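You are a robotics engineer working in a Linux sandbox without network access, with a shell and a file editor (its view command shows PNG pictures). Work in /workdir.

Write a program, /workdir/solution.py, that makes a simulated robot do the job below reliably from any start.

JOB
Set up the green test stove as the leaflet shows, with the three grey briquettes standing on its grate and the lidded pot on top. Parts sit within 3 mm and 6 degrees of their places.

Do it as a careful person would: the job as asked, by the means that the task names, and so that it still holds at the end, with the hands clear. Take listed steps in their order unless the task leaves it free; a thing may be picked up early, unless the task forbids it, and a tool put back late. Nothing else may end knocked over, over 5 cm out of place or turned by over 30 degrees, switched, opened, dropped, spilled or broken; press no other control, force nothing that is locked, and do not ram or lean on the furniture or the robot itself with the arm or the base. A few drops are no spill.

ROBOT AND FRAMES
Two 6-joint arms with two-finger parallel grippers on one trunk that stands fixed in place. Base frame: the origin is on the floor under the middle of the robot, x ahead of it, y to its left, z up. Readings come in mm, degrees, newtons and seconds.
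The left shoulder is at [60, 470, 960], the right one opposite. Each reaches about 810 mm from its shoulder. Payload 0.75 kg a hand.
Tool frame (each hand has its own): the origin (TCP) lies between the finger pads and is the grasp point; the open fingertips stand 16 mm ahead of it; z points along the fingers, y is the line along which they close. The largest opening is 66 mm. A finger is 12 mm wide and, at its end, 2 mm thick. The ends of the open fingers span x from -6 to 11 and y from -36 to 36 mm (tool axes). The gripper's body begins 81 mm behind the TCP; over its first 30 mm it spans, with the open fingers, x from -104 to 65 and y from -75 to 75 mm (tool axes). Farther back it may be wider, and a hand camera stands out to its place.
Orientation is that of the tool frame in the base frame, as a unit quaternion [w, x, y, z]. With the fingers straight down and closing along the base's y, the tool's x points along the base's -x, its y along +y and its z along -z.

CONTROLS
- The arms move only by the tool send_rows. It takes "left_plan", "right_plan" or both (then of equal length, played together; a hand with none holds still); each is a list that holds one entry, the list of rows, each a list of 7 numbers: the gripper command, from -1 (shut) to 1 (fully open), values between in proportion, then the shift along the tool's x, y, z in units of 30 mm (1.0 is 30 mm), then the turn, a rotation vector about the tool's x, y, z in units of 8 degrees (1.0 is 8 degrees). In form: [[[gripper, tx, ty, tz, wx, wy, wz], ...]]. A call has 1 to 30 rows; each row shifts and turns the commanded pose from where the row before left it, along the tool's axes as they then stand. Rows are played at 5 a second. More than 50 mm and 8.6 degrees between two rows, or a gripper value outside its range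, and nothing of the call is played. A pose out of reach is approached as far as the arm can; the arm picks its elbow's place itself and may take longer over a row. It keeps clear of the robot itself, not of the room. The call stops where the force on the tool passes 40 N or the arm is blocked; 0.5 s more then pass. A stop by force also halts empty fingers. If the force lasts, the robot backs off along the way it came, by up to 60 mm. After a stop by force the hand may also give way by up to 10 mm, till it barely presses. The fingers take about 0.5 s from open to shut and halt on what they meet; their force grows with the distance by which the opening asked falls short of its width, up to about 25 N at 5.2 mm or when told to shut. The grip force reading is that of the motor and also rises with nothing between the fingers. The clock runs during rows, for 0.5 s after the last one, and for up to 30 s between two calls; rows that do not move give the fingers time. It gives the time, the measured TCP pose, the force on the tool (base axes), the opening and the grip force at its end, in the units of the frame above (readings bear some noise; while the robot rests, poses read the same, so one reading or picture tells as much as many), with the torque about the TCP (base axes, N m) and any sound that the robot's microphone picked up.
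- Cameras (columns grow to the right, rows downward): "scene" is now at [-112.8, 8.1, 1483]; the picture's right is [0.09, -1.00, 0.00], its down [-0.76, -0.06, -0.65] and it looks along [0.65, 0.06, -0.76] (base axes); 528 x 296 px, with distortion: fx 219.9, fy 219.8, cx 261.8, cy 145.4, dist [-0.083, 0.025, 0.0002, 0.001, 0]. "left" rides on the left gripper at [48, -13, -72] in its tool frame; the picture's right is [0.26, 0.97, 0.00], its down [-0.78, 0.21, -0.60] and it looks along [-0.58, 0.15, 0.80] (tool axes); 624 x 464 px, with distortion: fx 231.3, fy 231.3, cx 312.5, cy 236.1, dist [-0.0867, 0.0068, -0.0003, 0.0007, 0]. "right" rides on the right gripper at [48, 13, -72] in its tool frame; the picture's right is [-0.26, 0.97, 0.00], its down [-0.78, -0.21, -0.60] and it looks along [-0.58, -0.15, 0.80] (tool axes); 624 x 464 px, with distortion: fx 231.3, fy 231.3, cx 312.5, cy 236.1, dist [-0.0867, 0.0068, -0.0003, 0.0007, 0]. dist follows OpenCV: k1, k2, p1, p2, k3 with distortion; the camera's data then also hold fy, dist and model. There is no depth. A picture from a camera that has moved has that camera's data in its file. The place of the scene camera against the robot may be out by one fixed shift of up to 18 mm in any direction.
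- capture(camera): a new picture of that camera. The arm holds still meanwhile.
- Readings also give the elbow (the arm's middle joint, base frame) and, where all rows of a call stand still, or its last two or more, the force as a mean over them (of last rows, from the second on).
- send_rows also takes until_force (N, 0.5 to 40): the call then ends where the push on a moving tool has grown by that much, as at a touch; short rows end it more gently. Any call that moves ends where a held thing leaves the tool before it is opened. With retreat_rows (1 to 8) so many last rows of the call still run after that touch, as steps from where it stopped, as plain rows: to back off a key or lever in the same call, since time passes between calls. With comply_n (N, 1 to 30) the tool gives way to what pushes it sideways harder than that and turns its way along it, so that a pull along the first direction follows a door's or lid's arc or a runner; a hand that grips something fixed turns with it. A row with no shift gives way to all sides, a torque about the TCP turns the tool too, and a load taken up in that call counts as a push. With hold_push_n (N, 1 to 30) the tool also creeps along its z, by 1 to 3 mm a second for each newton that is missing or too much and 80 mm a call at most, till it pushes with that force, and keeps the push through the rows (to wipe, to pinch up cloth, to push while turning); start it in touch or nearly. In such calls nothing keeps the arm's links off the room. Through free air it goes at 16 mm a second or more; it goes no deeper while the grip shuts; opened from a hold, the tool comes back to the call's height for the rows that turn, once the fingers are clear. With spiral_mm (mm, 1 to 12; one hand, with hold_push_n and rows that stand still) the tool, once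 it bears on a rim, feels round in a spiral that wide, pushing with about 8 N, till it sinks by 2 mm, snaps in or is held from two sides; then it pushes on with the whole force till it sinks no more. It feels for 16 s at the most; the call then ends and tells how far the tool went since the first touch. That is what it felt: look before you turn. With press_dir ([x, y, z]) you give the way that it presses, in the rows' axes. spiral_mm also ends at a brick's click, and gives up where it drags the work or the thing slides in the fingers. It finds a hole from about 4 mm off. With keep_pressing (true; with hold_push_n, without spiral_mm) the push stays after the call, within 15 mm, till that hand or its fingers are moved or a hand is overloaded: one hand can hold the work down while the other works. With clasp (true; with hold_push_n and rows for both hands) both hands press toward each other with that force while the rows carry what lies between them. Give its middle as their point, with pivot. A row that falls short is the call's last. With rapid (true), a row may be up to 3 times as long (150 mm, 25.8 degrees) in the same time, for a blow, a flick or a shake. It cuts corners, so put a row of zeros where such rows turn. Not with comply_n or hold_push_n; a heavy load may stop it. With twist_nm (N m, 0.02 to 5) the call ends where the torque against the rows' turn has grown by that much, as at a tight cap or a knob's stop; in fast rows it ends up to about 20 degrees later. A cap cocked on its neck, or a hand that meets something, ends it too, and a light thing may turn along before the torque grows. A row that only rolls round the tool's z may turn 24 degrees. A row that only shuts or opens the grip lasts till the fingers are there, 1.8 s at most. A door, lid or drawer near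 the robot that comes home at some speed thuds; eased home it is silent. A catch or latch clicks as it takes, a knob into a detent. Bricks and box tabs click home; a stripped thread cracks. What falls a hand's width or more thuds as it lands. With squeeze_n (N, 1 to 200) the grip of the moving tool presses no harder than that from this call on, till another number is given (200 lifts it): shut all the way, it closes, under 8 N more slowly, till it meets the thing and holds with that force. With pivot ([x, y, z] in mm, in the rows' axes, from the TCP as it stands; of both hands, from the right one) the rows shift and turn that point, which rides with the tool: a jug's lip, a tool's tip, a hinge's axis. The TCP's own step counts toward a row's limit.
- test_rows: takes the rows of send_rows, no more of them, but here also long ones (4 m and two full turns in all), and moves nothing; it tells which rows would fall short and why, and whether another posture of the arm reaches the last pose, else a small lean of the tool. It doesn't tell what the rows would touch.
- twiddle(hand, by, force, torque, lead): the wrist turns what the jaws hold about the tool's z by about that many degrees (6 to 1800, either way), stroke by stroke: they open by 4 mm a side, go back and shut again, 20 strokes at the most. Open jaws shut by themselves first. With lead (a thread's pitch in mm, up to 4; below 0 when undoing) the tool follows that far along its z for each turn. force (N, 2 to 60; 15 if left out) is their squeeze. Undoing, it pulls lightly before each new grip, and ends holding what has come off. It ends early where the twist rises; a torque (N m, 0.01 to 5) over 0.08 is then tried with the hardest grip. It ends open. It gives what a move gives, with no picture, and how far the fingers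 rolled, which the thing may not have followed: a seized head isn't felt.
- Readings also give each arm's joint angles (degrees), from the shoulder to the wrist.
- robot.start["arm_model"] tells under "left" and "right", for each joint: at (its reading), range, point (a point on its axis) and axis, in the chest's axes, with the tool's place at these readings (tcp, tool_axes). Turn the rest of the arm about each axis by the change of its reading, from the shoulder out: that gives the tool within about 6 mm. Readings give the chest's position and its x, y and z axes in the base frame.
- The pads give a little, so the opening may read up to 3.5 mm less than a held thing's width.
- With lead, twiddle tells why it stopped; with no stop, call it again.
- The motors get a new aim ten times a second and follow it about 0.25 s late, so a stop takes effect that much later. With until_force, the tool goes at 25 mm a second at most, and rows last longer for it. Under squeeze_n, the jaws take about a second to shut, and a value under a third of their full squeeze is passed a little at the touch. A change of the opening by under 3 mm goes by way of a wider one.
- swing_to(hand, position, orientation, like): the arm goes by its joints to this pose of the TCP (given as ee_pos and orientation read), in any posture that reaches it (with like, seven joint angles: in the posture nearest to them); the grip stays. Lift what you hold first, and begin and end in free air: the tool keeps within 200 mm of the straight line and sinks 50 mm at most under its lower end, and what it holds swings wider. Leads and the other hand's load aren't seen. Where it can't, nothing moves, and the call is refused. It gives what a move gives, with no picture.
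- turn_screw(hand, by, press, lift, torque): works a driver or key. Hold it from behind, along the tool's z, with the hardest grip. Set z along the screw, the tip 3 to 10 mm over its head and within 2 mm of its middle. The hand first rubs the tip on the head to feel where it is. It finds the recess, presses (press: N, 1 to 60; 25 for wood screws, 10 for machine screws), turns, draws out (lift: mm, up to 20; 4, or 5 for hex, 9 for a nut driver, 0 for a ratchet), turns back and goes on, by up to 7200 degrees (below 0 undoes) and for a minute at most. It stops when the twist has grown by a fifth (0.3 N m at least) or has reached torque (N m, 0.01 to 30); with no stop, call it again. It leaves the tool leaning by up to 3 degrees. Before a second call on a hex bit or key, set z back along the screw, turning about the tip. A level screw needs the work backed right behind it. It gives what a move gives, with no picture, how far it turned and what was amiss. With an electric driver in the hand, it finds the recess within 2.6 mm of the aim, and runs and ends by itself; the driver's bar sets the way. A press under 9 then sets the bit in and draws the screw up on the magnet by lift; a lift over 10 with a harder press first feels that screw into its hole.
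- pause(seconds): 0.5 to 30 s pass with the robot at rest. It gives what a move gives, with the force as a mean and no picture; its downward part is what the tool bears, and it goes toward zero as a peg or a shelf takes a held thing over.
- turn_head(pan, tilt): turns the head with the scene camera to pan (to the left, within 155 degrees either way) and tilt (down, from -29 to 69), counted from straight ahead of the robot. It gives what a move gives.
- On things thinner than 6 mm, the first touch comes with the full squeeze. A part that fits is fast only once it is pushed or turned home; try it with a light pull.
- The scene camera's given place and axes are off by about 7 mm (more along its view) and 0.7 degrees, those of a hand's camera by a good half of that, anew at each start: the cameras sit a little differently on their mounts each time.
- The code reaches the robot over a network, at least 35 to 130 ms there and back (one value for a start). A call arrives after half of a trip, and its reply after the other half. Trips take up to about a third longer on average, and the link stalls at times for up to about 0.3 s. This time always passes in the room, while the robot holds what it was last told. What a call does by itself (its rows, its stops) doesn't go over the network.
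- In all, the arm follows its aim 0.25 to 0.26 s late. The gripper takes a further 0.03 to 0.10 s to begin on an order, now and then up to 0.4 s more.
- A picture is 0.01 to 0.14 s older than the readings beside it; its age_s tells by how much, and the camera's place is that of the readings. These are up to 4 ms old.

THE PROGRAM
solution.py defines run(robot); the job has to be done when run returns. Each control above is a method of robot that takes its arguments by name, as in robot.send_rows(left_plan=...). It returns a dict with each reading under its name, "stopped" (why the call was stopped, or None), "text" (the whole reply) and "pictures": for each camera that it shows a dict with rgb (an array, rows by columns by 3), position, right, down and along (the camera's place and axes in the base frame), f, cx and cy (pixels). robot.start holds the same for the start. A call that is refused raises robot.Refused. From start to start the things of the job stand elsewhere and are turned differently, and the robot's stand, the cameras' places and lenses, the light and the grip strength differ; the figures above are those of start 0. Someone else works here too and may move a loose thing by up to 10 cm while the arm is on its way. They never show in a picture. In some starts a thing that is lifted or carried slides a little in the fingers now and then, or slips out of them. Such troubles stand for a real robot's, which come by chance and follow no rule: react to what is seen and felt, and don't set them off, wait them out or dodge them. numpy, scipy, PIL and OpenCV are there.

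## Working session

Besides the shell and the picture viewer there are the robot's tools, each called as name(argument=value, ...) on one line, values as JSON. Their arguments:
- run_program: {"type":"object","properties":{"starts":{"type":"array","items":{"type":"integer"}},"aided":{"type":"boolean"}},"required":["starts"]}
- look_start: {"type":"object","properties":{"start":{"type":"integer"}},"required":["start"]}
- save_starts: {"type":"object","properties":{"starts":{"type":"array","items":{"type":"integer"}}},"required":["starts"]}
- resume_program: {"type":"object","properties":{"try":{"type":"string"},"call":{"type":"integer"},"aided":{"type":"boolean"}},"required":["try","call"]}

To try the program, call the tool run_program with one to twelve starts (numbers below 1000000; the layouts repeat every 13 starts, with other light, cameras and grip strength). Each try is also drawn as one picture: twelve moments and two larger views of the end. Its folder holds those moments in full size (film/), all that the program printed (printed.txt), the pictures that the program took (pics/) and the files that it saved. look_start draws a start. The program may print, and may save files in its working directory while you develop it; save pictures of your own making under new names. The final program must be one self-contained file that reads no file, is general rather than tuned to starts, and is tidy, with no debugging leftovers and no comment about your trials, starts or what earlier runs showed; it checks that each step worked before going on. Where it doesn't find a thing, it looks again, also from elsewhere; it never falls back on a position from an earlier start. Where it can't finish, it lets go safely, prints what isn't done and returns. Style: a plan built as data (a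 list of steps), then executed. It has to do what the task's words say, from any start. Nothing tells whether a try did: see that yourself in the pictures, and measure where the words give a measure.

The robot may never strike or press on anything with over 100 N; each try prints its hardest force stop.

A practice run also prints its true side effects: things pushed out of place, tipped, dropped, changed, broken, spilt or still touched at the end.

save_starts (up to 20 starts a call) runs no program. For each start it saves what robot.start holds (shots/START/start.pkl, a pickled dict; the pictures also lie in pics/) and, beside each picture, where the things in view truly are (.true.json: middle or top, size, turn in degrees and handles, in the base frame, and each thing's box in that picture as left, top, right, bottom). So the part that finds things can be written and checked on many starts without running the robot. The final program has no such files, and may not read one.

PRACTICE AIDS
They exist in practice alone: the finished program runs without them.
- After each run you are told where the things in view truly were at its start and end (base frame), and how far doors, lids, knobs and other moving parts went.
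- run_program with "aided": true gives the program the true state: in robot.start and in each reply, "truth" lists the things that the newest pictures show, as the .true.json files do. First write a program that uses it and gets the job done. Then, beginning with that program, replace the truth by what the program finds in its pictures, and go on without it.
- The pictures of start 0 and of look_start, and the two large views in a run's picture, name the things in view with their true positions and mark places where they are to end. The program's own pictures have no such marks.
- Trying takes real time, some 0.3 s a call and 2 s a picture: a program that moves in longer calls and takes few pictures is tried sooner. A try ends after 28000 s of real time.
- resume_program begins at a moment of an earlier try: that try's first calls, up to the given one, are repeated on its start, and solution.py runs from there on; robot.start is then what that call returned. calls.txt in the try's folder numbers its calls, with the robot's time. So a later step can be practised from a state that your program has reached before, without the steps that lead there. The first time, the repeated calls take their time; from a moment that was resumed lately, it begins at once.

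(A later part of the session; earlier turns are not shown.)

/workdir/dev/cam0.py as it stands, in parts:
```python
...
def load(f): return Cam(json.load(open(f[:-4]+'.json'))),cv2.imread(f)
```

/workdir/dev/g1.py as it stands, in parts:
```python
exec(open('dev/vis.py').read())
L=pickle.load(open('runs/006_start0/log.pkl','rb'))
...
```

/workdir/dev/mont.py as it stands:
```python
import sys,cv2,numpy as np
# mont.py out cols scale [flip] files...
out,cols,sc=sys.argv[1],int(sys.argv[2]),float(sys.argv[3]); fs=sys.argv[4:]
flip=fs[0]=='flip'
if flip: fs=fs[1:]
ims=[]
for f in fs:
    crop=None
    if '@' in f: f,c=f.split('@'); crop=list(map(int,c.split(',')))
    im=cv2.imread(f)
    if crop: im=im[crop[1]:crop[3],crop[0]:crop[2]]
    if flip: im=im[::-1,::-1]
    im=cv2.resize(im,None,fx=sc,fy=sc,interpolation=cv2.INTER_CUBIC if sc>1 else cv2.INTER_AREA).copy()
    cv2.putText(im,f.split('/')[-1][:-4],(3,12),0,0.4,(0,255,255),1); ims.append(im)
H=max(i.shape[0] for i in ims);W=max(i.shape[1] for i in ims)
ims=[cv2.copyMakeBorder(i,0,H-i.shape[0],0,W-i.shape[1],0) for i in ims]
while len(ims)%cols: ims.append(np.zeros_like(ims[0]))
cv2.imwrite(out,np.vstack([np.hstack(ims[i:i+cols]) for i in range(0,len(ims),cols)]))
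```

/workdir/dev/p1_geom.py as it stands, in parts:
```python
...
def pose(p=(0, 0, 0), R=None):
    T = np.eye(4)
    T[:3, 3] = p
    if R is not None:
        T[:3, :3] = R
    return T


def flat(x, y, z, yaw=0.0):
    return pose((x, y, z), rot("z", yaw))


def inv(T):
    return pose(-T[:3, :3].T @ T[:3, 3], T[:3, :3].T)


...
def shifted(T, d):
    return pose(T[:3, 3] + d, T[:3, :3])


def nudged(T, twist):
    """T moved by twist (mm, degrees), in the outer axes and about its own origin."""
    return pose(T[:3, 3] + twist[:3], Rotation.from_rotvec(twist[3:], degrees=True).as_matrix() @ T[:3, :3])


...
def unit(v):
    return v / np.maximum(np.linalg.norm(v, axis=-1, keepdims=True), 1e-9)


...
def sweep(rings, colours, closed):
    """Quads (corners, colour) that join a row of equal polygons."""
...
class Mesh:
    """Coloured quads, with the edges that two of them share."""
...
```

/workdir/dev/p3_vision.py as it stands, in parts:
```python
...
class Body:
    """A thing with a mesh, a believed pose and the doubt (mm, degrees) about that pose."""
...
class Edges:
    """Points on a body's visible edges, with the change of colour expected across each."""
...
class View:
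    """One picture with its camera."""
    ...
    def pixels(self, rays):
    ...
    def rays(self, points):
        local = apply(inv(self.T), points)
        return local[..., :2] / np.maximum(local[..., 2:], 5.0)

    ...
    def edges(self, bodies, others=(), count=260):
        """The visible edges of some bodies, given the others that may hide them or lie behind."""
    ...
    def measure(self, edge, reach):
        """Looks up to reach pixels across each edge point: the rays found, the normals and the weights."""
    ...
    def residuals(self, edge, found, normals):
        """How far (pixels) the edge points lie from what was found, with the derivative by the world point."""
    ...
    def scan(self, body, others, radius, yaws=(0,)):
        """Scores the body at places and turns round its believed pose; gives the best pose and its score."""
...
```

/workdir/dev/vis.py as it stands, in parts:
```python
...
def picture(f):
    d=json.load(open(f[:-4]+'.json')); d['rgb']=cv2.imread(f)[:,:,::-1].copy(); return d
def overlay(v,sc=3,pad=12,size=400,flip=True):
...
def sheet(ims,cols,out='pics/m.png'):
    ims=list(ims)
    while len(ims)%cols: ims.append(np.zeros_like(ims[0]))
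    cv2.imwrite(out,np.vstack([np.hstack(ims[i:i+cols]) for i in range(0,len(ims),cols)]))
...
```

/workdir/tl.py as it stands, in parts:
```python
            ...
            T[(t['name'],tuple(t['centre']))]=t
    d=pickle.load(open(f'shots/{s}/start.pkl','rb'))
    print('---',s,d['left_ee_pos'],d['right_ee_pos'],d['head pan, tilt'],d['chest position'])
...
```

View /workdir/pics/m.png

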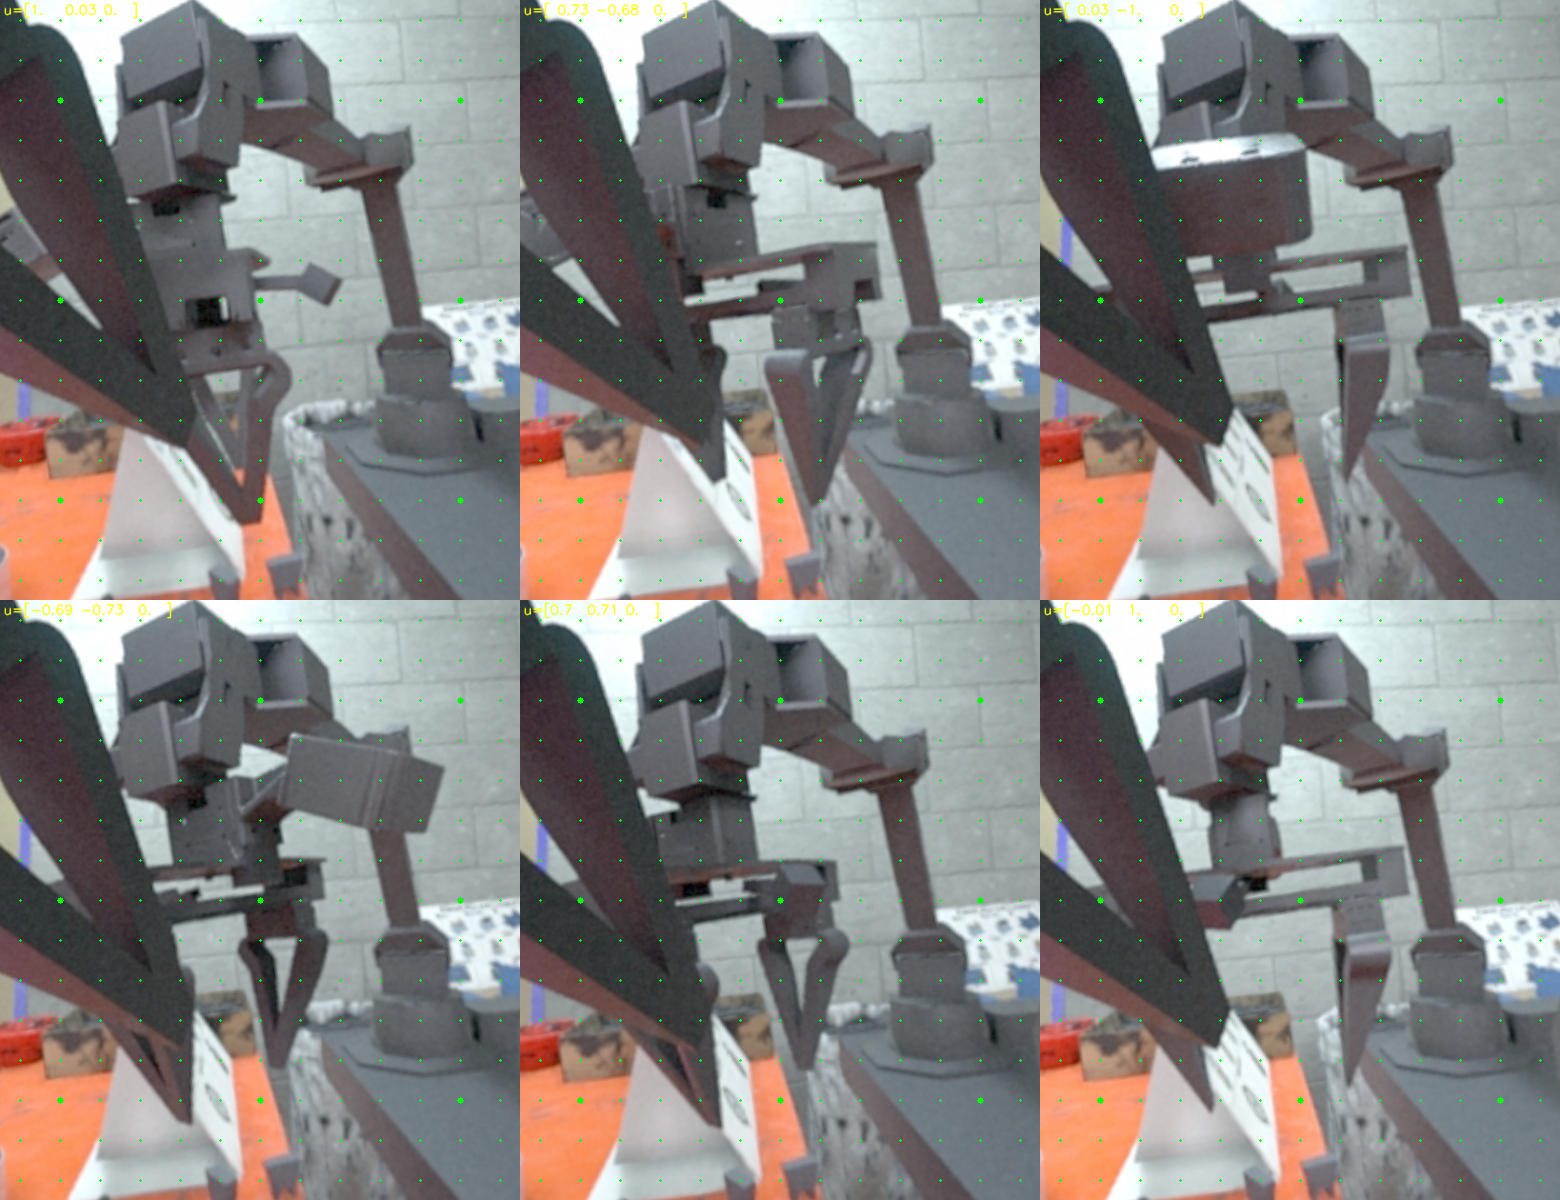

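```bash
cd /workdir
cat > dev/shape.py <<'E'
exec(open('dev/vis.py').read())
from scipy.optimize import least_squares
def qR(q): return Rotation.from_quat([q[1],q[2],q[3],q[0]]).as_matrix()
def shape_fit(make,p,free,obs,reaches=(5,3,3,2,2),pose_sig=(5,5,5,2,2,2),psig=2.0,shared=False):
    """obs: list of (view, [bodies], meshfun(list of meshes from params)); camera poses are free"""
    p=dict(p); p0=dict(p)
    for reach in reaches:
        data=[]
        for v,bs,arg in obs:
            for b,m in zip(bs,make(p,arg)): b.mesh=m
            es=v.edges(bs,count=400)
            data.append([(e,v.measure(e,reach)) for e in es if len(e.points)])
        def res(pp):
            out=[]
            for (v,bs,arg),d in zip(obs,data):
                ms=make(pp,arg)
                for e,m in d:
                    mesh=ms[bs.index(e.body)]; k,t=e.picked
                    pts=(mesh.ends[k,0]*(1-t[:,None])+mesh.ends[k,1]*t[:,None])[e.keep]
                    out.append(v.residuals(Edges(e.body,pts,None,None),*m[:2])[0])
            return np.concatenate(out)
        r0=res(p); Jp=np.array([(res({**p,k:p[k]+.05})-r0)/.05 for k in free]).T.reshape(len(r0),len(free))
        nv=1 if shared else len(obs)
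        Jc=np.zeros((len(r0),6*nv)); W=[]; n=0
        for i,((v,bs,arg),d) in enumerate(zip(obs,data)):
            if shared: i=0
            for e,m in d:
                _,sl,w=v.residuals(e,*m[:2]); Jc[n:n+len(sl),6*i:6*i+6]=-np.c_[sl,np.radians(np.cross(w-v.T[:3,3],sl))]; n+=len(sl); W.append(m[2])
        W=np.concatenate(W); J=np.c_[Jp,Jc]; st=np.r_[np.full(len(free),1/psig**2),np.tile(1/np.array(pose_sig,float)**2,nv)]
        x=np.zeros(J.shape[1])
        for _ in range(6):
            r=r0+J@x; w=W/(1+(r/(0.3*reach))**2)**2
            H=J.T@(J*w[:,None])+np.diag(st); x=x-np.linalg.solve(H,J.T@(w*r)+st*x)
        for k,d in zip(free,x): p[k]+=d
        for i,(v,_,_) in enumerate(obs): j=0 if shared else i; v.T=nudged(v.T,x[len(free)+6*j:][:6])
    sd=np.sqrt(np.diag(np.linalg.inv(H)))
    print(' '.join('%s=%.1f(%.1f)'%(k,p[k],s) for k,s in zip(free,sd)),'inl %.2f'%np.mean((abs(r)<1)&(W>0)))
    for v,bs,arg in obs:
        for b,m in zip(bs,make(p,arg)): b.mesh=m
        es=v.edges(bs,count=300); v.last=(es,[v.measure(e,2) if len(e.points) else None for e in es])
    return p
def mount(h):
    s=1 if h=='left' else -1
    a=unit(np.array([-48,13*s,72.])); r=unit(np.array([13*s,48,0.])); return pose((48,-13*s,-72),np.array([r,np.cross(a,r),a]).T)
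E
cat > dev/g2.py <<'E'
exec(open('dev/shape.py').read())
L=pickle.load(open('runs/006_start0/log.pkl','rb'))
O=[r for r in L if r.get('tag')=='open']
r=O[0];v=View(r['pictures']['left']);s=r['state'];print(inv(pose(s['left_ee_pos'],qR(s['left_orientation'])))@v.T, mount('left'))
ims=[]
for r in (O[0],O[3]):
    im=r['pictures']['left']['rgb'][150:464,60:600,::-1]; im=(255*(im/255)**0.45).astype(np.uint8)
    im=cv2.resize(im,None,fx=2,fy=2,interpolation=cv2.INTER_CUBIC)
    for x in range(100,600,50):
        for y in range(200,464,50): cv2.circle(im,((x-60)*2,(y-150)*2),2,(0,255,0),-1)
    ims.append(im)
sheet(ims,1)
E
python3 dev/g2.py
```

```text
[[  0.26  -0.78  -0.58  48.42]
 [  0.97   0.2    0.15 -13.2 ]
 [ -0.    -0.6    0.8  -72.16]
 [  0.     0.     0.     1.  ]] [[  0.26  -0.79  -0.55  48.  ]
 [  0.97   0.22   0.15 -13.  ]
 [  0.    -0.57   0.82 -72.  ]
 [  0.     0.     0.     1.  ]]
```

View /workdir/pics/m.png

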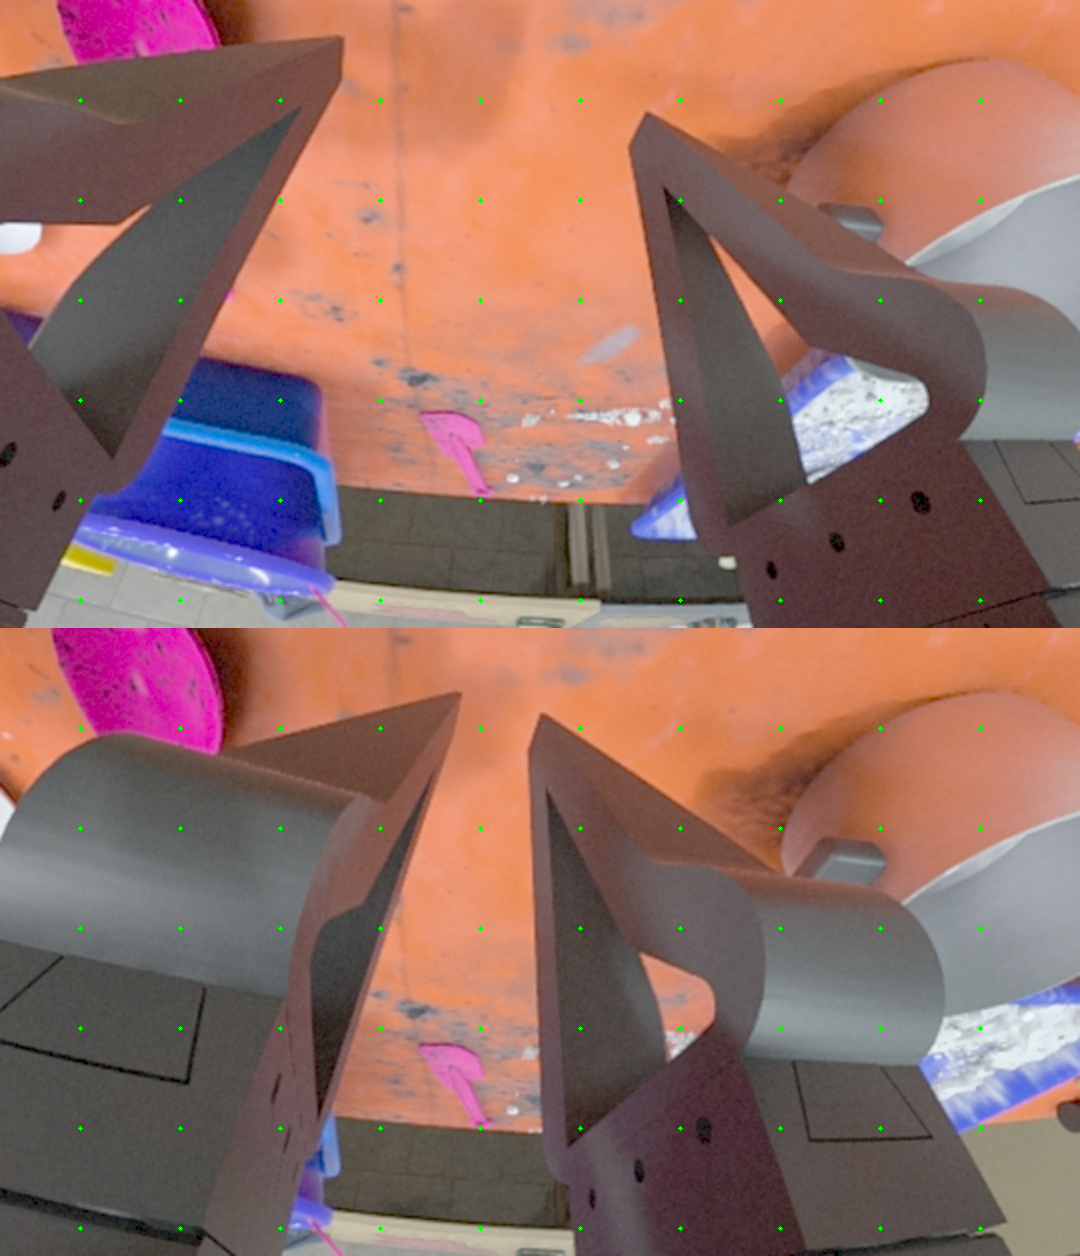

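```bash
cd /workdir; cat > dev/g3.py <<'E'
exec(open('dev/shape.py').read())
L=pickle.load(open('runs/006_start0/log.pkl','rb'))
O=[r for r in L if r.get('tag')=='open']
r=O[0];v=View(r['pictures']['left']);s=r['state'];M=inv(pose(s['left_ee_pos'],qR(s['left_orientation'])))@v.T; v.T=M
K=np.array([[v.f[0],0,v.centre[0]],[0,v.f[1],v.centre[1]],[0,0,1]])
def ray(u): 
    xy=cv2.undistortPointsIter(np.array(u,float).reshape(1,1,2),K,v.dist,None,None,(3,50,1e-9))[0,0]; return M[:3,:3]@np.r_[xy,1]
def tri(a,b,sg):
    A=np.c_[ray(a),-ray(b)]; t=np.linalg.lstsq(A,np.array([0,sg*24.5,0]),rcond=None)[0]; return M[:3,3]+t[0]*ray(a)-[0,sg*33,0]
for n,a,b,sg in [('tip+',(383.5,206.5),(331.5,193),1),('tip-',(375,224),(324,215),1),('knee',(482.5,286),(385,267),1),('root',(538.5,370),(431.5,364),1),('far',(410,420),(334,420),1),('hole',(424,413),(343.5,409),1),('apex',(392,244),(333.5,231),1),('tipL',(231,168.5),(290,182),-1),('kneeL',(125,212),(252,237),-1)]: print(n,tri(a,b,sg))
def ony(u,y): r=ray(u); return M[:3,3]+r*(y-M[1,3])/r[1]
for u in [(482.5,286),(510,288),(535,298),(552,335),(548,355),(538.5,370),(585,445),(410,420),(428,432),(435,460)]: print(u,ony(u,34))
for u in [(520,368.5),(560,446)]: r=ray(u); print([M[:3,3]+r*(x-M[0,3])/r[0]-[0,8.5,0] for x in (18,20,22)])
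E
python3 dev/g3.py
```

```text
tip+ [ 7.56 -2.54 18.04]
tip- [-1.48 -2.99 16.86]
knee [ 21.14   0.31 -39.52]
root [ 17.94   5.45 -56.82]
far [-25.23   3.97 -53.37]
hole [-17.81   4.12 -53.44]
apex [ 1.46 -1.11 -0.99]
tipL [ 8.07 -3.77 18.11]
kneeL [ 19.19  -9.23 -36.52]
(482.5, 286) [ 20.74  34.   -39.04]
(510, 288) [ 25.45  34.   -43.71]
(535, 298) [ 27.98  34.   -48.33]
(552, 335) [ 26.18  34.   -54.82]
(548, 355) [ 23.54  34.   -56.98]
(538.5, 370) [ 20.57  34.   -58.14]
(585, 445) [ 20.58  34.   -69.49]
(410, 420) [-20.87  34.   -54.48]
(428, 432) [-14.27  34.   -58.95]
(435, 460) [-14.54  34.   -64.99]
[array([ 18.  ,  24.92, -56.64]), array([ 20.  ,  21.86, -57.66]), array([ 22.  ,  18.79, -58.68])]
[array([ 18.  ,  23.93, -68.83]), array([ 20.  ,  20.93, -69.05]), array([ 22.  ,  17.93, -69.27])]
```

```bash
cd /workdir; cat > dev/g4.py <<'E'
exec(open('dev/shape.py').read())
L=pickle.load(open('runs/006_start0/log.pkl','rb'))
O=[r for r in L if r.get('tag')=='open']
r=O[0];v=View(r['pictures']['left']);s=r['state'];M=inv(pose(s['left_ee_pos'],qR(s['left_orientation'])))@v.T
M=shifted(M,(0,3.3,-1.5))
P=dict(z0=16,a0=-2.5,b0=7.5,i0=0.3,o0=1.5, z1=-39,a1=-19,b1=20.5,i1=4.3,o1=20, z2=-48,a2=-22.5,b2=26.5,i2=5,o2=24, z3=-56,a3=-24,b3=24,i3=5.5,o3=26,z4=-58,a4=-17,b4=19,i4=5.5,o4=26,z5=-81,a5=-17,b5=19,i5=7,o5=27)
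def make(p,op):
    out=[]
    for sg in (1,-1):
        rings=[[(x,sg*(op/2+y),p['z%d'%k]) for x,y in ((p['a%d'%k],p['i%d'%k]),(p['b%d'%k],p['i%d'%k]),(p['b%d'%k],p['o%d'%k]),(p['a%d'%k],p['o%d'%k]))][::sg] for k in range(6)]
        out.append(Mesh(sweep(rings,(45,42,44),False)))
    return out
m=make(P,66)[0]; print(((m.quads.mean(1)-m.quads.mean((0,1)))*m.normals).sum(1)[:8])
obs=[]
for r in O:
    v=View(r['pictures']['left'],M.copy()); ms=make(P,r['opening']); obs.append((v,[Body('f',m,np.eye(4)) for m in ms],r['opening']))
free='a0 b0 i0 o0 z1 a1 b1 i1 o1 z2 b2 o2 a2 b3 a3 o3'.split()
P=shape_fit(make,P,free,obs,reaches=(10,8,6,4,3,2,2,2),pose_sig=(.3,3,3,.3,.3,.3),shared=True)
print(gap(M,obs[0][0].T))
sheet([overlay(o[0],size=520,flip=False) for o in obs],3)
E
python3 dev/g4.py
```

```text
[ 8.23 20.3   8.67 21.15  8.19 19.65  8.99 21.11]
a0=-5.1(0.3) b0=5.3(0.3) i0=-0.0(0.0) o0=0.4(0.3) z1=-38.2(1.1) a1=-22.3(0.4) b1=17.5(0.3) i1=5.3(0.1) o1=27.0(0.6) z2=-47.2(0.2) b2=26.8(0.1) o2=25.5(0.2) a2=-22.7(0.2) b3=26.5(0.1) a3=-25.0(0.4) o3=24.4(0.1) inl 0.46
[ 0.13  0.    1.43 -0.02 -2.29 -0.09]
```

View /workdir/pics/m.png

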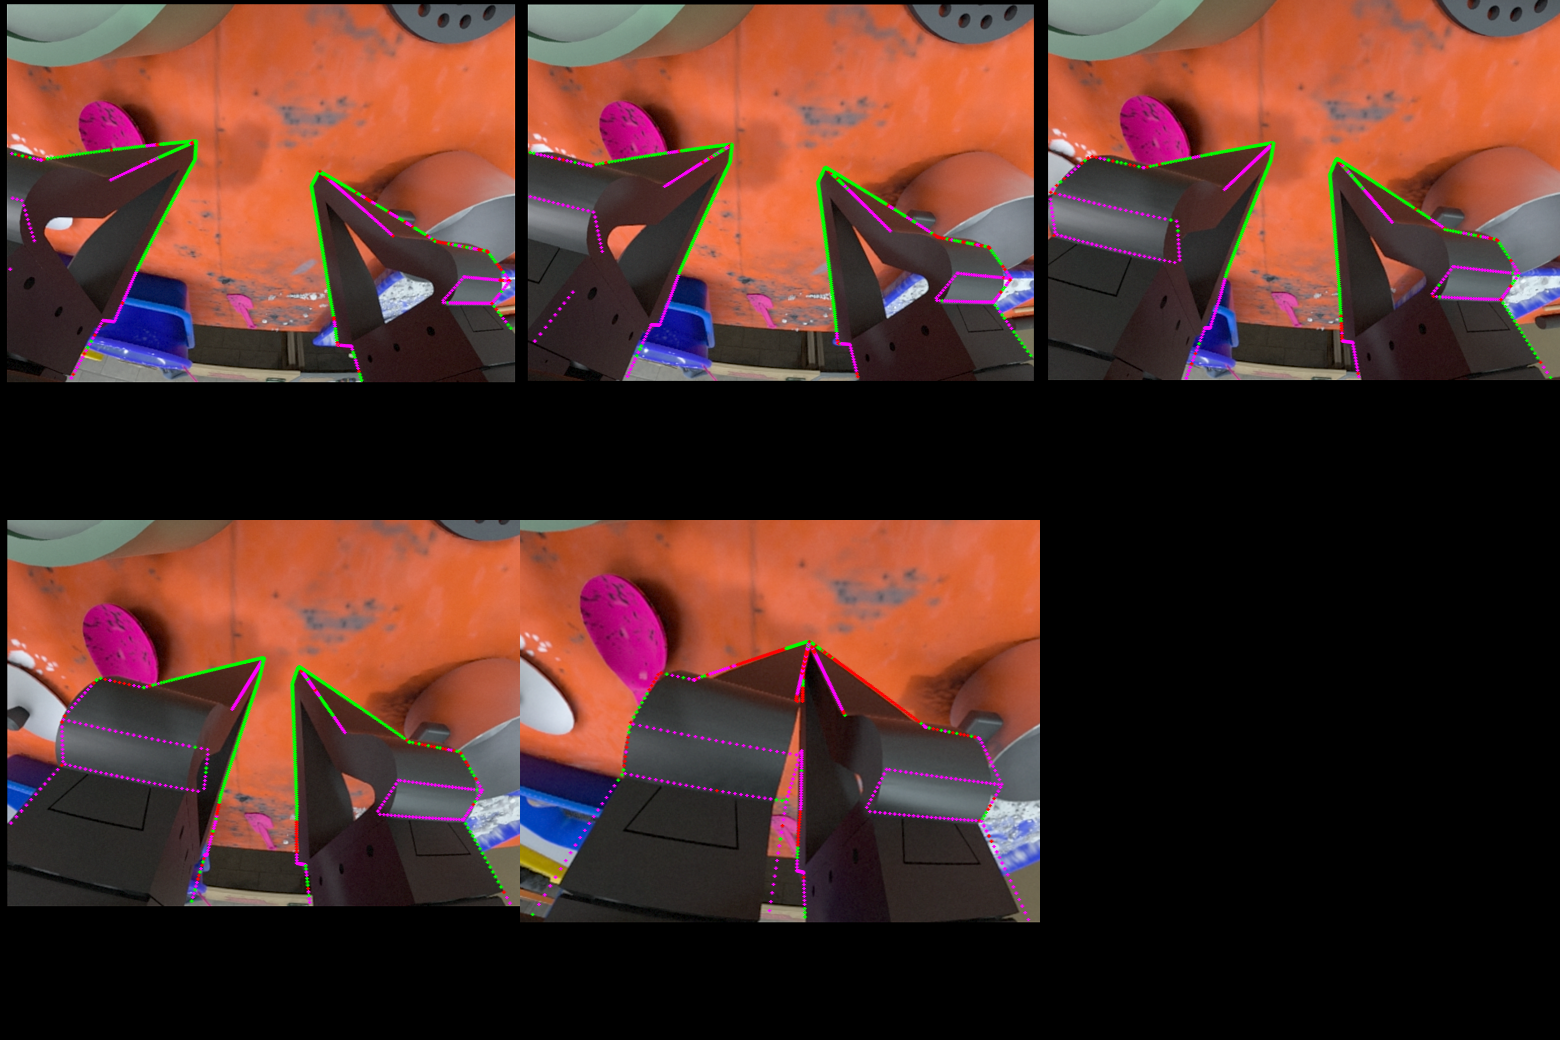

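```bash
cd /workdir; cat > dev/g5.py <<'E'
src=open('dev/g4.py').read()
exec(src[:src.index("free=")]); obs=obs[:4]
free='a0 b0 i0 o0 a1 b1 i1 o1 z2 b2 o2 a2 b3 a3 o3'.split()
P=shape_fit(make,P,free,obs,reaches=(10,8,6,4,3,2,2,2),pose_sig=(.01,3,3,.1,.001,.1),shared=True)
print(gap(M,obs[0][0].T))
TABLE=(200,150,130)
G=[];ims=[]
for s in range(13):
  d=pickle.load(open(f'shots/{s}/start.pkl','rb'))
  for h in('left','right'):
    v=View(d['pictures'][h]); M0=inv(pose(d[h+'_ee_pos'],qR(d[h+'_orientation'])))@v.T; v.T=M0.copy()
    bs=[Body('f',m,np.eye(4),(1e-3,)*6) for m in make(P,66)]
    v.fit(bs,doubt=(3,3,3,.3,.3,.3),reaches=(20,14,10,7,5,3,2,2))
    g=gap(M0,v.T); G.append(g); print(s,h[0],g,'%.2f'%np.mean([b.match for b in bs]))
print(np.mean(G,0),np.median(G,0),np.std(G,0))
E
python3 dev/g5.py
```

```text
[ 8.23 20.3   8.67 21.15  8.19 19.65  8.99 21.11]
a0=-1.7(0.1) b0=8.1(0.1) i0=-0.0(0.0) o0=1.9(0.2) a1=-21.9(0.2) b1=19.0(0.1) i1=5.6(0.1) o1=26.4(0.3) z2=-49.4(0.2) b2=28.6(0.2) o2=24.7(0.3) a2=-22.4(0.2) b3=22.8(0.1) a3=-24.3(0.6) o3=30.2(0.2) inl 0.55
[-0.04 -0.09 -0.51 -0.07 -0.   -0.1 ]
0 l [ 0.27  3.39 -2.16 -0.02 -0.02 -0.05] 0.56
0 r [ 0.78 -1.59  1.25 -0.28 -0.04  0.14] 0.58
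1 l [-0.34 -4.05 -0.92  0.3   0.29 -0.37] 0.28
1 r [-4.32  0.97  0.37  0.06  0.13 -0.08] 0.60
2 l [-1.5  -0.63  1.07 -0.09  0.23  0.35] 0.47
2 r [-0.08 -0.63 -0.16  0.7   0.46 -1.36] 0.31
3 l [ 0.87 -0.75 -1.97 -0.27  0.19 -0.26] 0.59
3 r [-3.31  1.52  0.44  0.03 -0.28 -0.31] 0.30
4 l [-1.62  0.85 -1.84 -0.03 -0.48 -0.17] 0.33
4 r [-1.24  2.03 -2.47 -0.   -0.39  0.07] 0.55
5 l [-2.55 -1.71  1.33 -0.3   0.12  0.15] 0.52
5 r [-0.78 -2.01  1.94  0.1   0.15  0.19] 0.45
6 l [ 0.01  0.33  1.21 -0.11  0.41  0.24] 0.43
6 r [-1.61  1.87 -0.93 -0.67 -0.63  0.76] 0.33
7 l [ 0.76 -0.62  1.64 -0.39  0.03  0.08] 0.22
7 r [-0.07 -0.59 -1.32  0.33 -0.04 -0.01] 0.20
8 l [-3.66  0.66  1.63 -0.18  0.31 -0.09] 0.58
8 r [ 1.14 -0.54  0.63  0.24  0.45  0.18] 0.57
9 l [ 0.06 -0.8   1.95 -0.38  0.36  0.14] 0.41
9 r [ 1.21 -0.19  0.7   0.19  0.4   0.18] 0.42
10 l [-5.02 -2.01  1.88 -0.1  -0.22  0.04] 0.27
10 r [-1.72 -1.68 -0.19 -0.32 -0.79  0.94] 0.31
11 l [-1.63  0.75 -4.06 -0.08  0.24 -0.11] 0.56
11 r [-0.53  1.22 -1.05 -0.07 -0.03  0.19] 0.54
12 l [-0.23  0.27 -0.03 -0.01 -0.08  0.18] 0.40
12 r [ 0.99  2.57 -3.63 -0.28  0.11  0.08] 0.55
[-0.93 -0.05 -0.18 -0.06  0.03  0.04] [-0.43 -0.36  0.17 -0.08  0.12  0.08] [1.68 1.62 1.7  0.27 0.33 0.4 ]
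```

```bash
cd /workdir; cat >> dev/shape.py <<'E'
FINGER=[(16,-1,8.8,0,1.9),(-39,-21.2,19.7,5.6,26.4),(-49.4,-21.7,29.3,6.3,25),(-56,-23.6,23.5,6.8,28),(-58,-16.5,20,7,28),(-81,-16.5,20,7.5,28)]
def fingers(op): return [Mesh(sweep([[(x,sg*(op/2+y),z) for x,y in ((a,i),(b,i),(b,o),(a,o))][::sg] for z,a,b,i,o in FINGER],(45,42,44),False)) for sg in (1,-1)]
_d=pickle.load(open('shots/0/start.pkl','rb'))
MT={h:nudged(inv(pose(_d[h+'_ee_pos'],qR(_d[h+'_orientation'])))@View(_d['pictures'][h]).T,np.array(g)) for h,g in(('left',(1,3.39,-2.16,0,0,0)),('right',(1.5,-1.59,1.25,-.28,0,.14)))}
def hview(f,op=66):
    v=View(picture(f)); h='left' if 'left' in f else 'right'; T=v.T; v.T=MT[h]; m=np.zeros(v.free.shape,np.uint8)
    for me in fingers(op):
        for q in me.quads:
            pts=np.concatenate([np.linspace(q[k],q[(k+1)%4],6) for k in range(4)])
            cv2.fillPoly(m,[np.round(v.pixels(v.rays(pts))).astype(np.int32)],1)
    v.free[cv2.dilate(m,np.ones((7,7)))>0]=0; v.T=T; return v
E
cat > dev/f1.py <<'E'
exec(open('dev/shape.py').read())
A='runs/003_start0/pics/%s.png';B='runs/004_start0/pics/%s.png'
pan1=flat(356,-276,750,-71);pan2=flat(383,-262,750,-74)
SETS=dict(
 stove=[(f,flat(450,100,750,-45)) for f in (A%'017_left',A%'019_left',A%'037_right',B%'055_left',B%'059_left',B%'101_right',B%'106_right',A%'000_left')],
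 ring=[(f,flat(480,-114,750,-103)) for f in (A%'030_right',A%'032_right',A%'037_right',B%'091_right',B%'095_right',B%'082_right')],
 grate=[(f,flat(460,277,750)) for f in (A%'021_left',A%'024_left',B%'062_left',B%'066_left')],
 rest=[(f,flat(313,144,750,102)) for f in (B%'039_left',B%'042_left',B%'046_left',B%'049_left',A%'019_left',A%'017_left')],
 pot=[(f,flat(638,344,750,84)) for f in (B%'071_left',B%'066_left','runs/006_start0/pics/005_left.png')]+[(f,flat(650,341,750,79)) for f in (A%'021_left',A%'024_left')],
 lid=[(f,flat(653,-114,750)) for f in (B%'112_right',A%'032_right',B%'059_left')],
 pan=[(B%'078_right',pan1),(B%'082_right',pan2),(B%'085_right',pan2),(A%'034_right',pan1),(A%'030_right',pan1),(A%'032_right',pan1)],
 briq=[(B%'101_right',flat(315,-77,750)),(A%'034_right',flat(488,-237,750)),(A%'034_right',flat(478,-309,750)),(A%'017_left',flat(315,-77,750))])
def go(kind,free,p=None,yaws=range(-8,9,4),size=390,**kw):
    fn,p0=MODELS[kind]; p={**p0,**(p or {})}; obs=[]
    for f,T in SETS[kind]:
        v=hview(f); b=Body(kind,fn(p),T.copy(),(1e-3,)*6); T0=v.T.copy()
        t=time.time(); Tb,sc=v.scan(b,[],36,yaws); v.T=T@inv(Tb)@v.T
        v.fit([b],doubt=(8,8,8,2,2,2),reaches=(8,6,5,4,3,2,2)); print(f[-13:-4],'%.2f %.2f'%(sc,b.match),b.seen,gap(T0,v.T),'%.2fs'%(time.time()-t))
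        obs.append((v,[b],None))
    p=shape_fit(lambda p,a:[fn(p)],p,free.split(),obs,**kw)
    return [overlay(o[0],size=size) for o in obs]
if __name__=='__main__':
    ims=go('stove','h rr seat ri ledge rl k2 k3 kw kt kh k0 k1 dw d0 d1')
    sheet(ims,4)
E
python3 dev/f1.py
```

```text
/017_left 0.50 0.83 319 [ 0.66  3.69  5.35 -1.17  1.73  1.99] 0.15s
/019_left 0.38 0.76 319 [ 1.62  2.82  5.25 -1.09  1.16  2.49] 0.14s
037_right 0.35 0.79 348 [ 2.66 -3.02 -1.01 -2.75 -4.15  9.05] 0.14s
/055_left 0.40 0.77 316 [ 3.3   4.63  3.23 -1.28  1.16  0.64] 0.14s
/059_left 0.44 0.83 276 [ 0.13  4.19  3.42 -1.49  1.35  2.89] 0.13s
101_right 0.28 0.41 317 [-16.9   31.67  -5.96  -0.53  -2.13   1.53] 0.11s
106_right 0.28 0.65 141 [-0.19  4.13 -4.89 -2.4  -4.96  9.63] 0.11s
/000_left 0.46 0.84 296 [-0.15  5.09  5.33 -1.38  1.71  1.14] 0.12s
h=68.3(0.2) rr=66.8(0.1) seat=62.5(0.2) ri=53.4(0.1) ledge=50.5(0.3) rl=45.9(0.1) k2=210.2(0.3) k3=330.7(0.3) kw=8.0(0.2) kt=5.2(0.1) kh=71.2(0.3) k0=55.1(0.1) k1=67.0(0.2) dw=35.5(0.3) d0=0.2(0.2) d1=40.0(0.3) inl 0.82
```

View /workdir/pics/m.png

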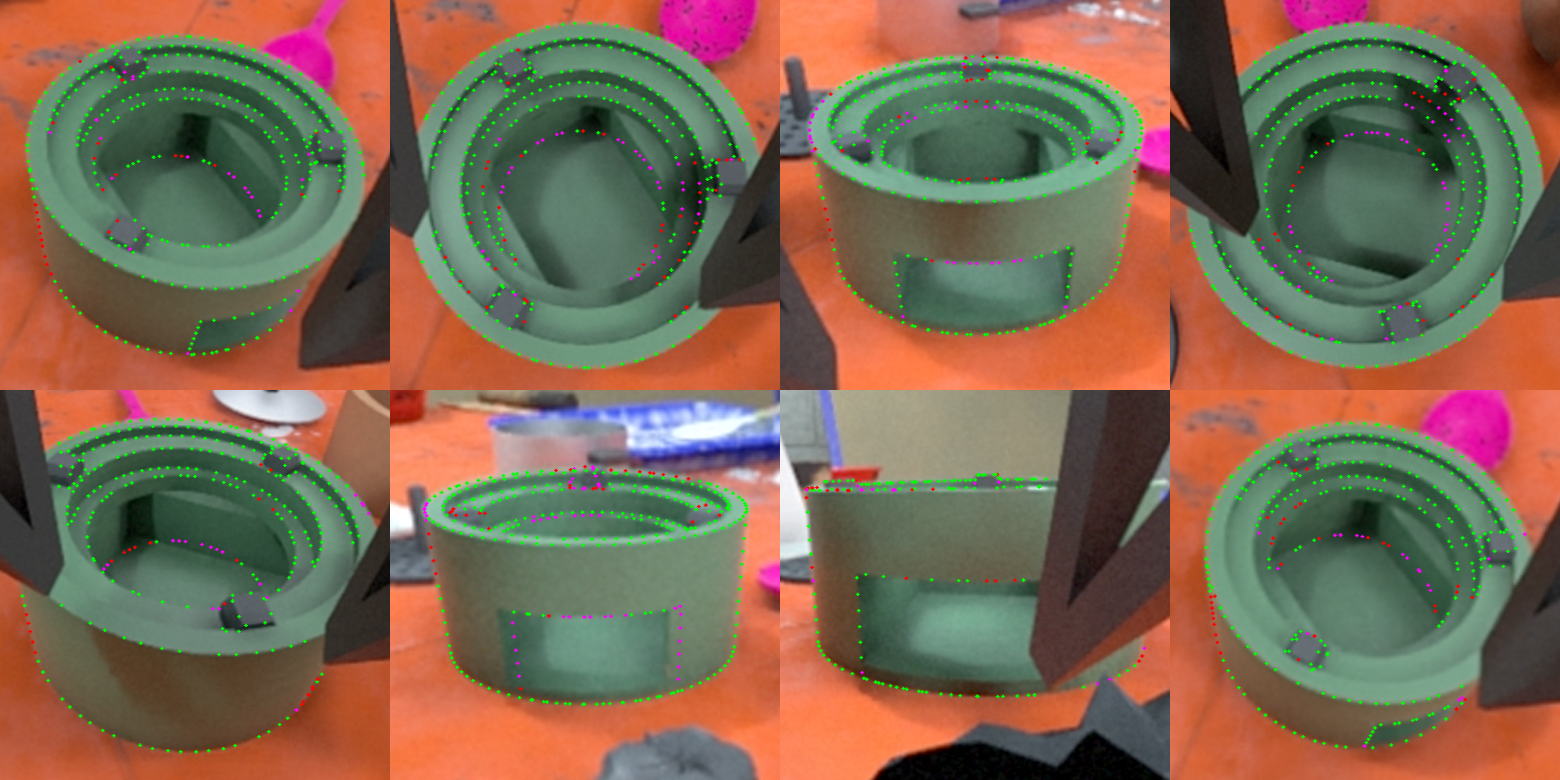

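```bash
cd /workdir; cat > dev/f2.py <<'E'
src=open('dev/f1.py').read(); exec(src[:src.index("if __name__")])
_h=hview
def hview(f,op=66):
    v=_h(f,op)
    v.T=nudged(v.T,np.array([2,0,-2,-2.5,-4,8.]) if 'right' in f else np.array([1,4,4,-1.3,1.4,2])); return v
ims=go('ring','ri ro rit rot nw n0 n1 a2 a3',size=260,yaws=range(-60,60,5))
ims+=go('rest','w l b0 b1 t0 t1 h0 g0 g1',size=260,reaches=(6,5,4,3,3,2,2),pose_sig=(3,3,2,.5,.5,1))
ims+=go('pot','rb t f hr hw h0 h1 h',size=260)+go('briq','rb rt h',size=260,pose_sig=(3,3,.3,.2,.2,.2))[:1]
ims+=go('pan','y0 y1 h t f hw hy h0 h1',size=260,p=dict(y0=-38),reaches=(6,5,4,3,3,2,2))
ims+=go('lid','z0 z1 z2 k0 kr0 k1 kr1 kr2',size=260)+go('grate','t pr h',size=260)[1:]
sheet(ims,6)
E
python3 dev/f2.py
```

```text
030_right 0.33 0.65 248 [-4.24 -9.69 -2.57 -0.37  0.9   2.85] 0.40s
032_right 0.29 0.55 196 [-10.61   6.    -7.06  -0.69   0.09  -3.22] 0.42s
037_right 0.43 0.74 213 [ 1.43 -0.1   0.62 -0.42 -0.13  0.55] 0.38s
091_right 0.36 0.37 217 [  9.88 -19.8   -1.07  -0.35   1.65  24.99] 0.48s
095_right 0.30 0.78 179 [ 1.14  1.55 -0.3  -1.75  0.62  1.2 ] 0.39s
082_right 0.19 0.30 237 [-84.79 191.1   -3.06   0.66   0.31 -34.63] 0.29s
ri=56.4(0.3) ro=65.0(0.4) rit=55.6(0.2) rot=65.3(0.3) nw=8.5(0.1) n0=5.6(1.2) n1=65.1(0.2) a2=210.1(0.4) a3=330.0(0.3) inl 0.62
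/039_left 0.65 0.96 161 [-0.5   0.53  2.32  0.31  0.35  0.83] 0.11s
/042_left 0.45 0.55 215 [ 8.32 15.98  0.87  0.23  1.02 -5.99] 0.12s
/046_left 0.56 0.87 213 [ 2.11  5.65  1.71 -0.61  0.11  0.62] 0.13s
/049_left 0.61 0.90 152 [ 0.84 -0.82  3.59  0.29  0.25  1.01] 0.10s
/019_left 0.56 0.90 114 [ 2.55  2.2   6.17 -0.39 -0.19 -0.61] 0.11s
/017_left 0.58 0.90 103 [ 2.8   1.12  2.43 -0.22  0.75  1.38] 0.10s
w=7.8(0.1) l=11.5(0.4) b0=-12.5(0.7) b1=13.5(0.7) t0=-19.1(0.7) t1=19.7(0.7) h0=39.6(0.3) g0=-6.9(0.8) g1=7.1(0.7) inl 0.88
/071_left 0.38 0.48 347 [ 5.57 -5.2   2.36 -1.25  0.58  3.41] 0.14s
/066_left 0.25 0.44 345 [-5.71  7.58 -2.19 -0.06 -0.81 -0.16] 0.10s
/005_left 0.26 0.61 110 [12.37 -6.75 -4.73  0.8  -0.73  3.59] 0.10s
/021_left 0.33 0.56 356 [15.13 -2.15  6.07 -1.16  0.71  0.42] 0.09s
/024_left 0.37 0.55 383 [  6.46 -10.71   1.78  -0.93   0.3    3.67] 0.15s
rb=57.6(0.3) t=2.3(0.1) f=3.9(0.7) hr=76.1(0.2) hw=15.2(0.2) h0=40.6(0.4) h1=47.7(0.4) h=59.0(0.4) inl 0.61
101_right 0.65 0.55 175 [-7.87  7.46  4.69 -0.02  1.17 -3.89] 0.16s
034_right 0.63 0.49 106 [-17.07 -33.33   3.88   0.17   0.7    8.23] 0.10s
034_right 0.50 0.53 106 [-11.83  37.49  -0.14  -0.65   0.21  -7.96] 0.10s
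/017_left 0.55 0.59 116 [-22.92 -15.95  -0.63   0.86   0.37   8.27] 0.11s
rb=18.4(0.2) rt=17.8(0.1) h=62.6(0.3) inl 0.69
078_right 0.41 0.73 440 [-0.84  0.56  1.76 -0.74  2.63  0.6 ] 0.15s
082_right 0.27 0.62 372 [ 2.35 -2.63  1.73 -1.17  2.39  3.03] 0.13s
085_right 0.45 0.73 260 [ 5.37  6.11  3.52 -1.17  2.02  1.89] 0.12s
034_right 0.35 0.59 387 [-5.31 -3.46 -3.65 -0.37  1.48  1.26] 0.13s
030_right 0.36 0.50 387 [-5.24 -4.08  2.96  0.36  0.75  0.22] 0.15s
032_right 0.37 0.60 351 [-10.06   1.53   0.24   0.48   0.3   -1.77] 0.12s
y0=-38.4(1.0) y1=69.3(1.0) h=27.8(0.3) t=2.3(0.1) f=1.9(0.3) hw=6.3(0.1) hy=-69.8(1.0) h0=8.0(0.5) h1=25.9(0.4) inl 0.70
112_right 0.42 0.64 335 [ 0.75  2.52 -2.15 -3.1   0.47  0.46] 0.13s
032_right 0.43 0.79 250 [-5.96 -3.18 -4.96  0.14  1.49  0.01] 0.12s
/059_left 0.62 0.85 192 [ 1.25  3.12  1.08 -0.11  0.24  0.15] 0.07s
z0=8.8(0.3) z1=8.8(0.3) z2=16.0(2.0) k0=15.8(0.4) kr0=8.2(0.3) k1=34.1(0.3) kr1=12.1(0.1) kr2=9.1(0.4) inl 0.91
/021_left 0.56 0.93 243 [ 0.34 20.36 -2.88 -0.32 -1.08 -7.87] 0.15s
/024_left 0.59 0.84 142 [ 5.04 -1.72 -0.67 -0.51  0.55 -4.17] 0.12s
/062_left 0.51 0.82 316 [-0.82  0.08 -1.82 -0.26 -0.99  0.14] 0.16s
/066_left 0.64 0.90 346 [ 0.11 -5.83 -1.17 -0.05 -0.51  4.25] 0.14s
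t=5.8(0.2) pr=6.3(0.1) h=46.9(0.3) inl 0.87
```

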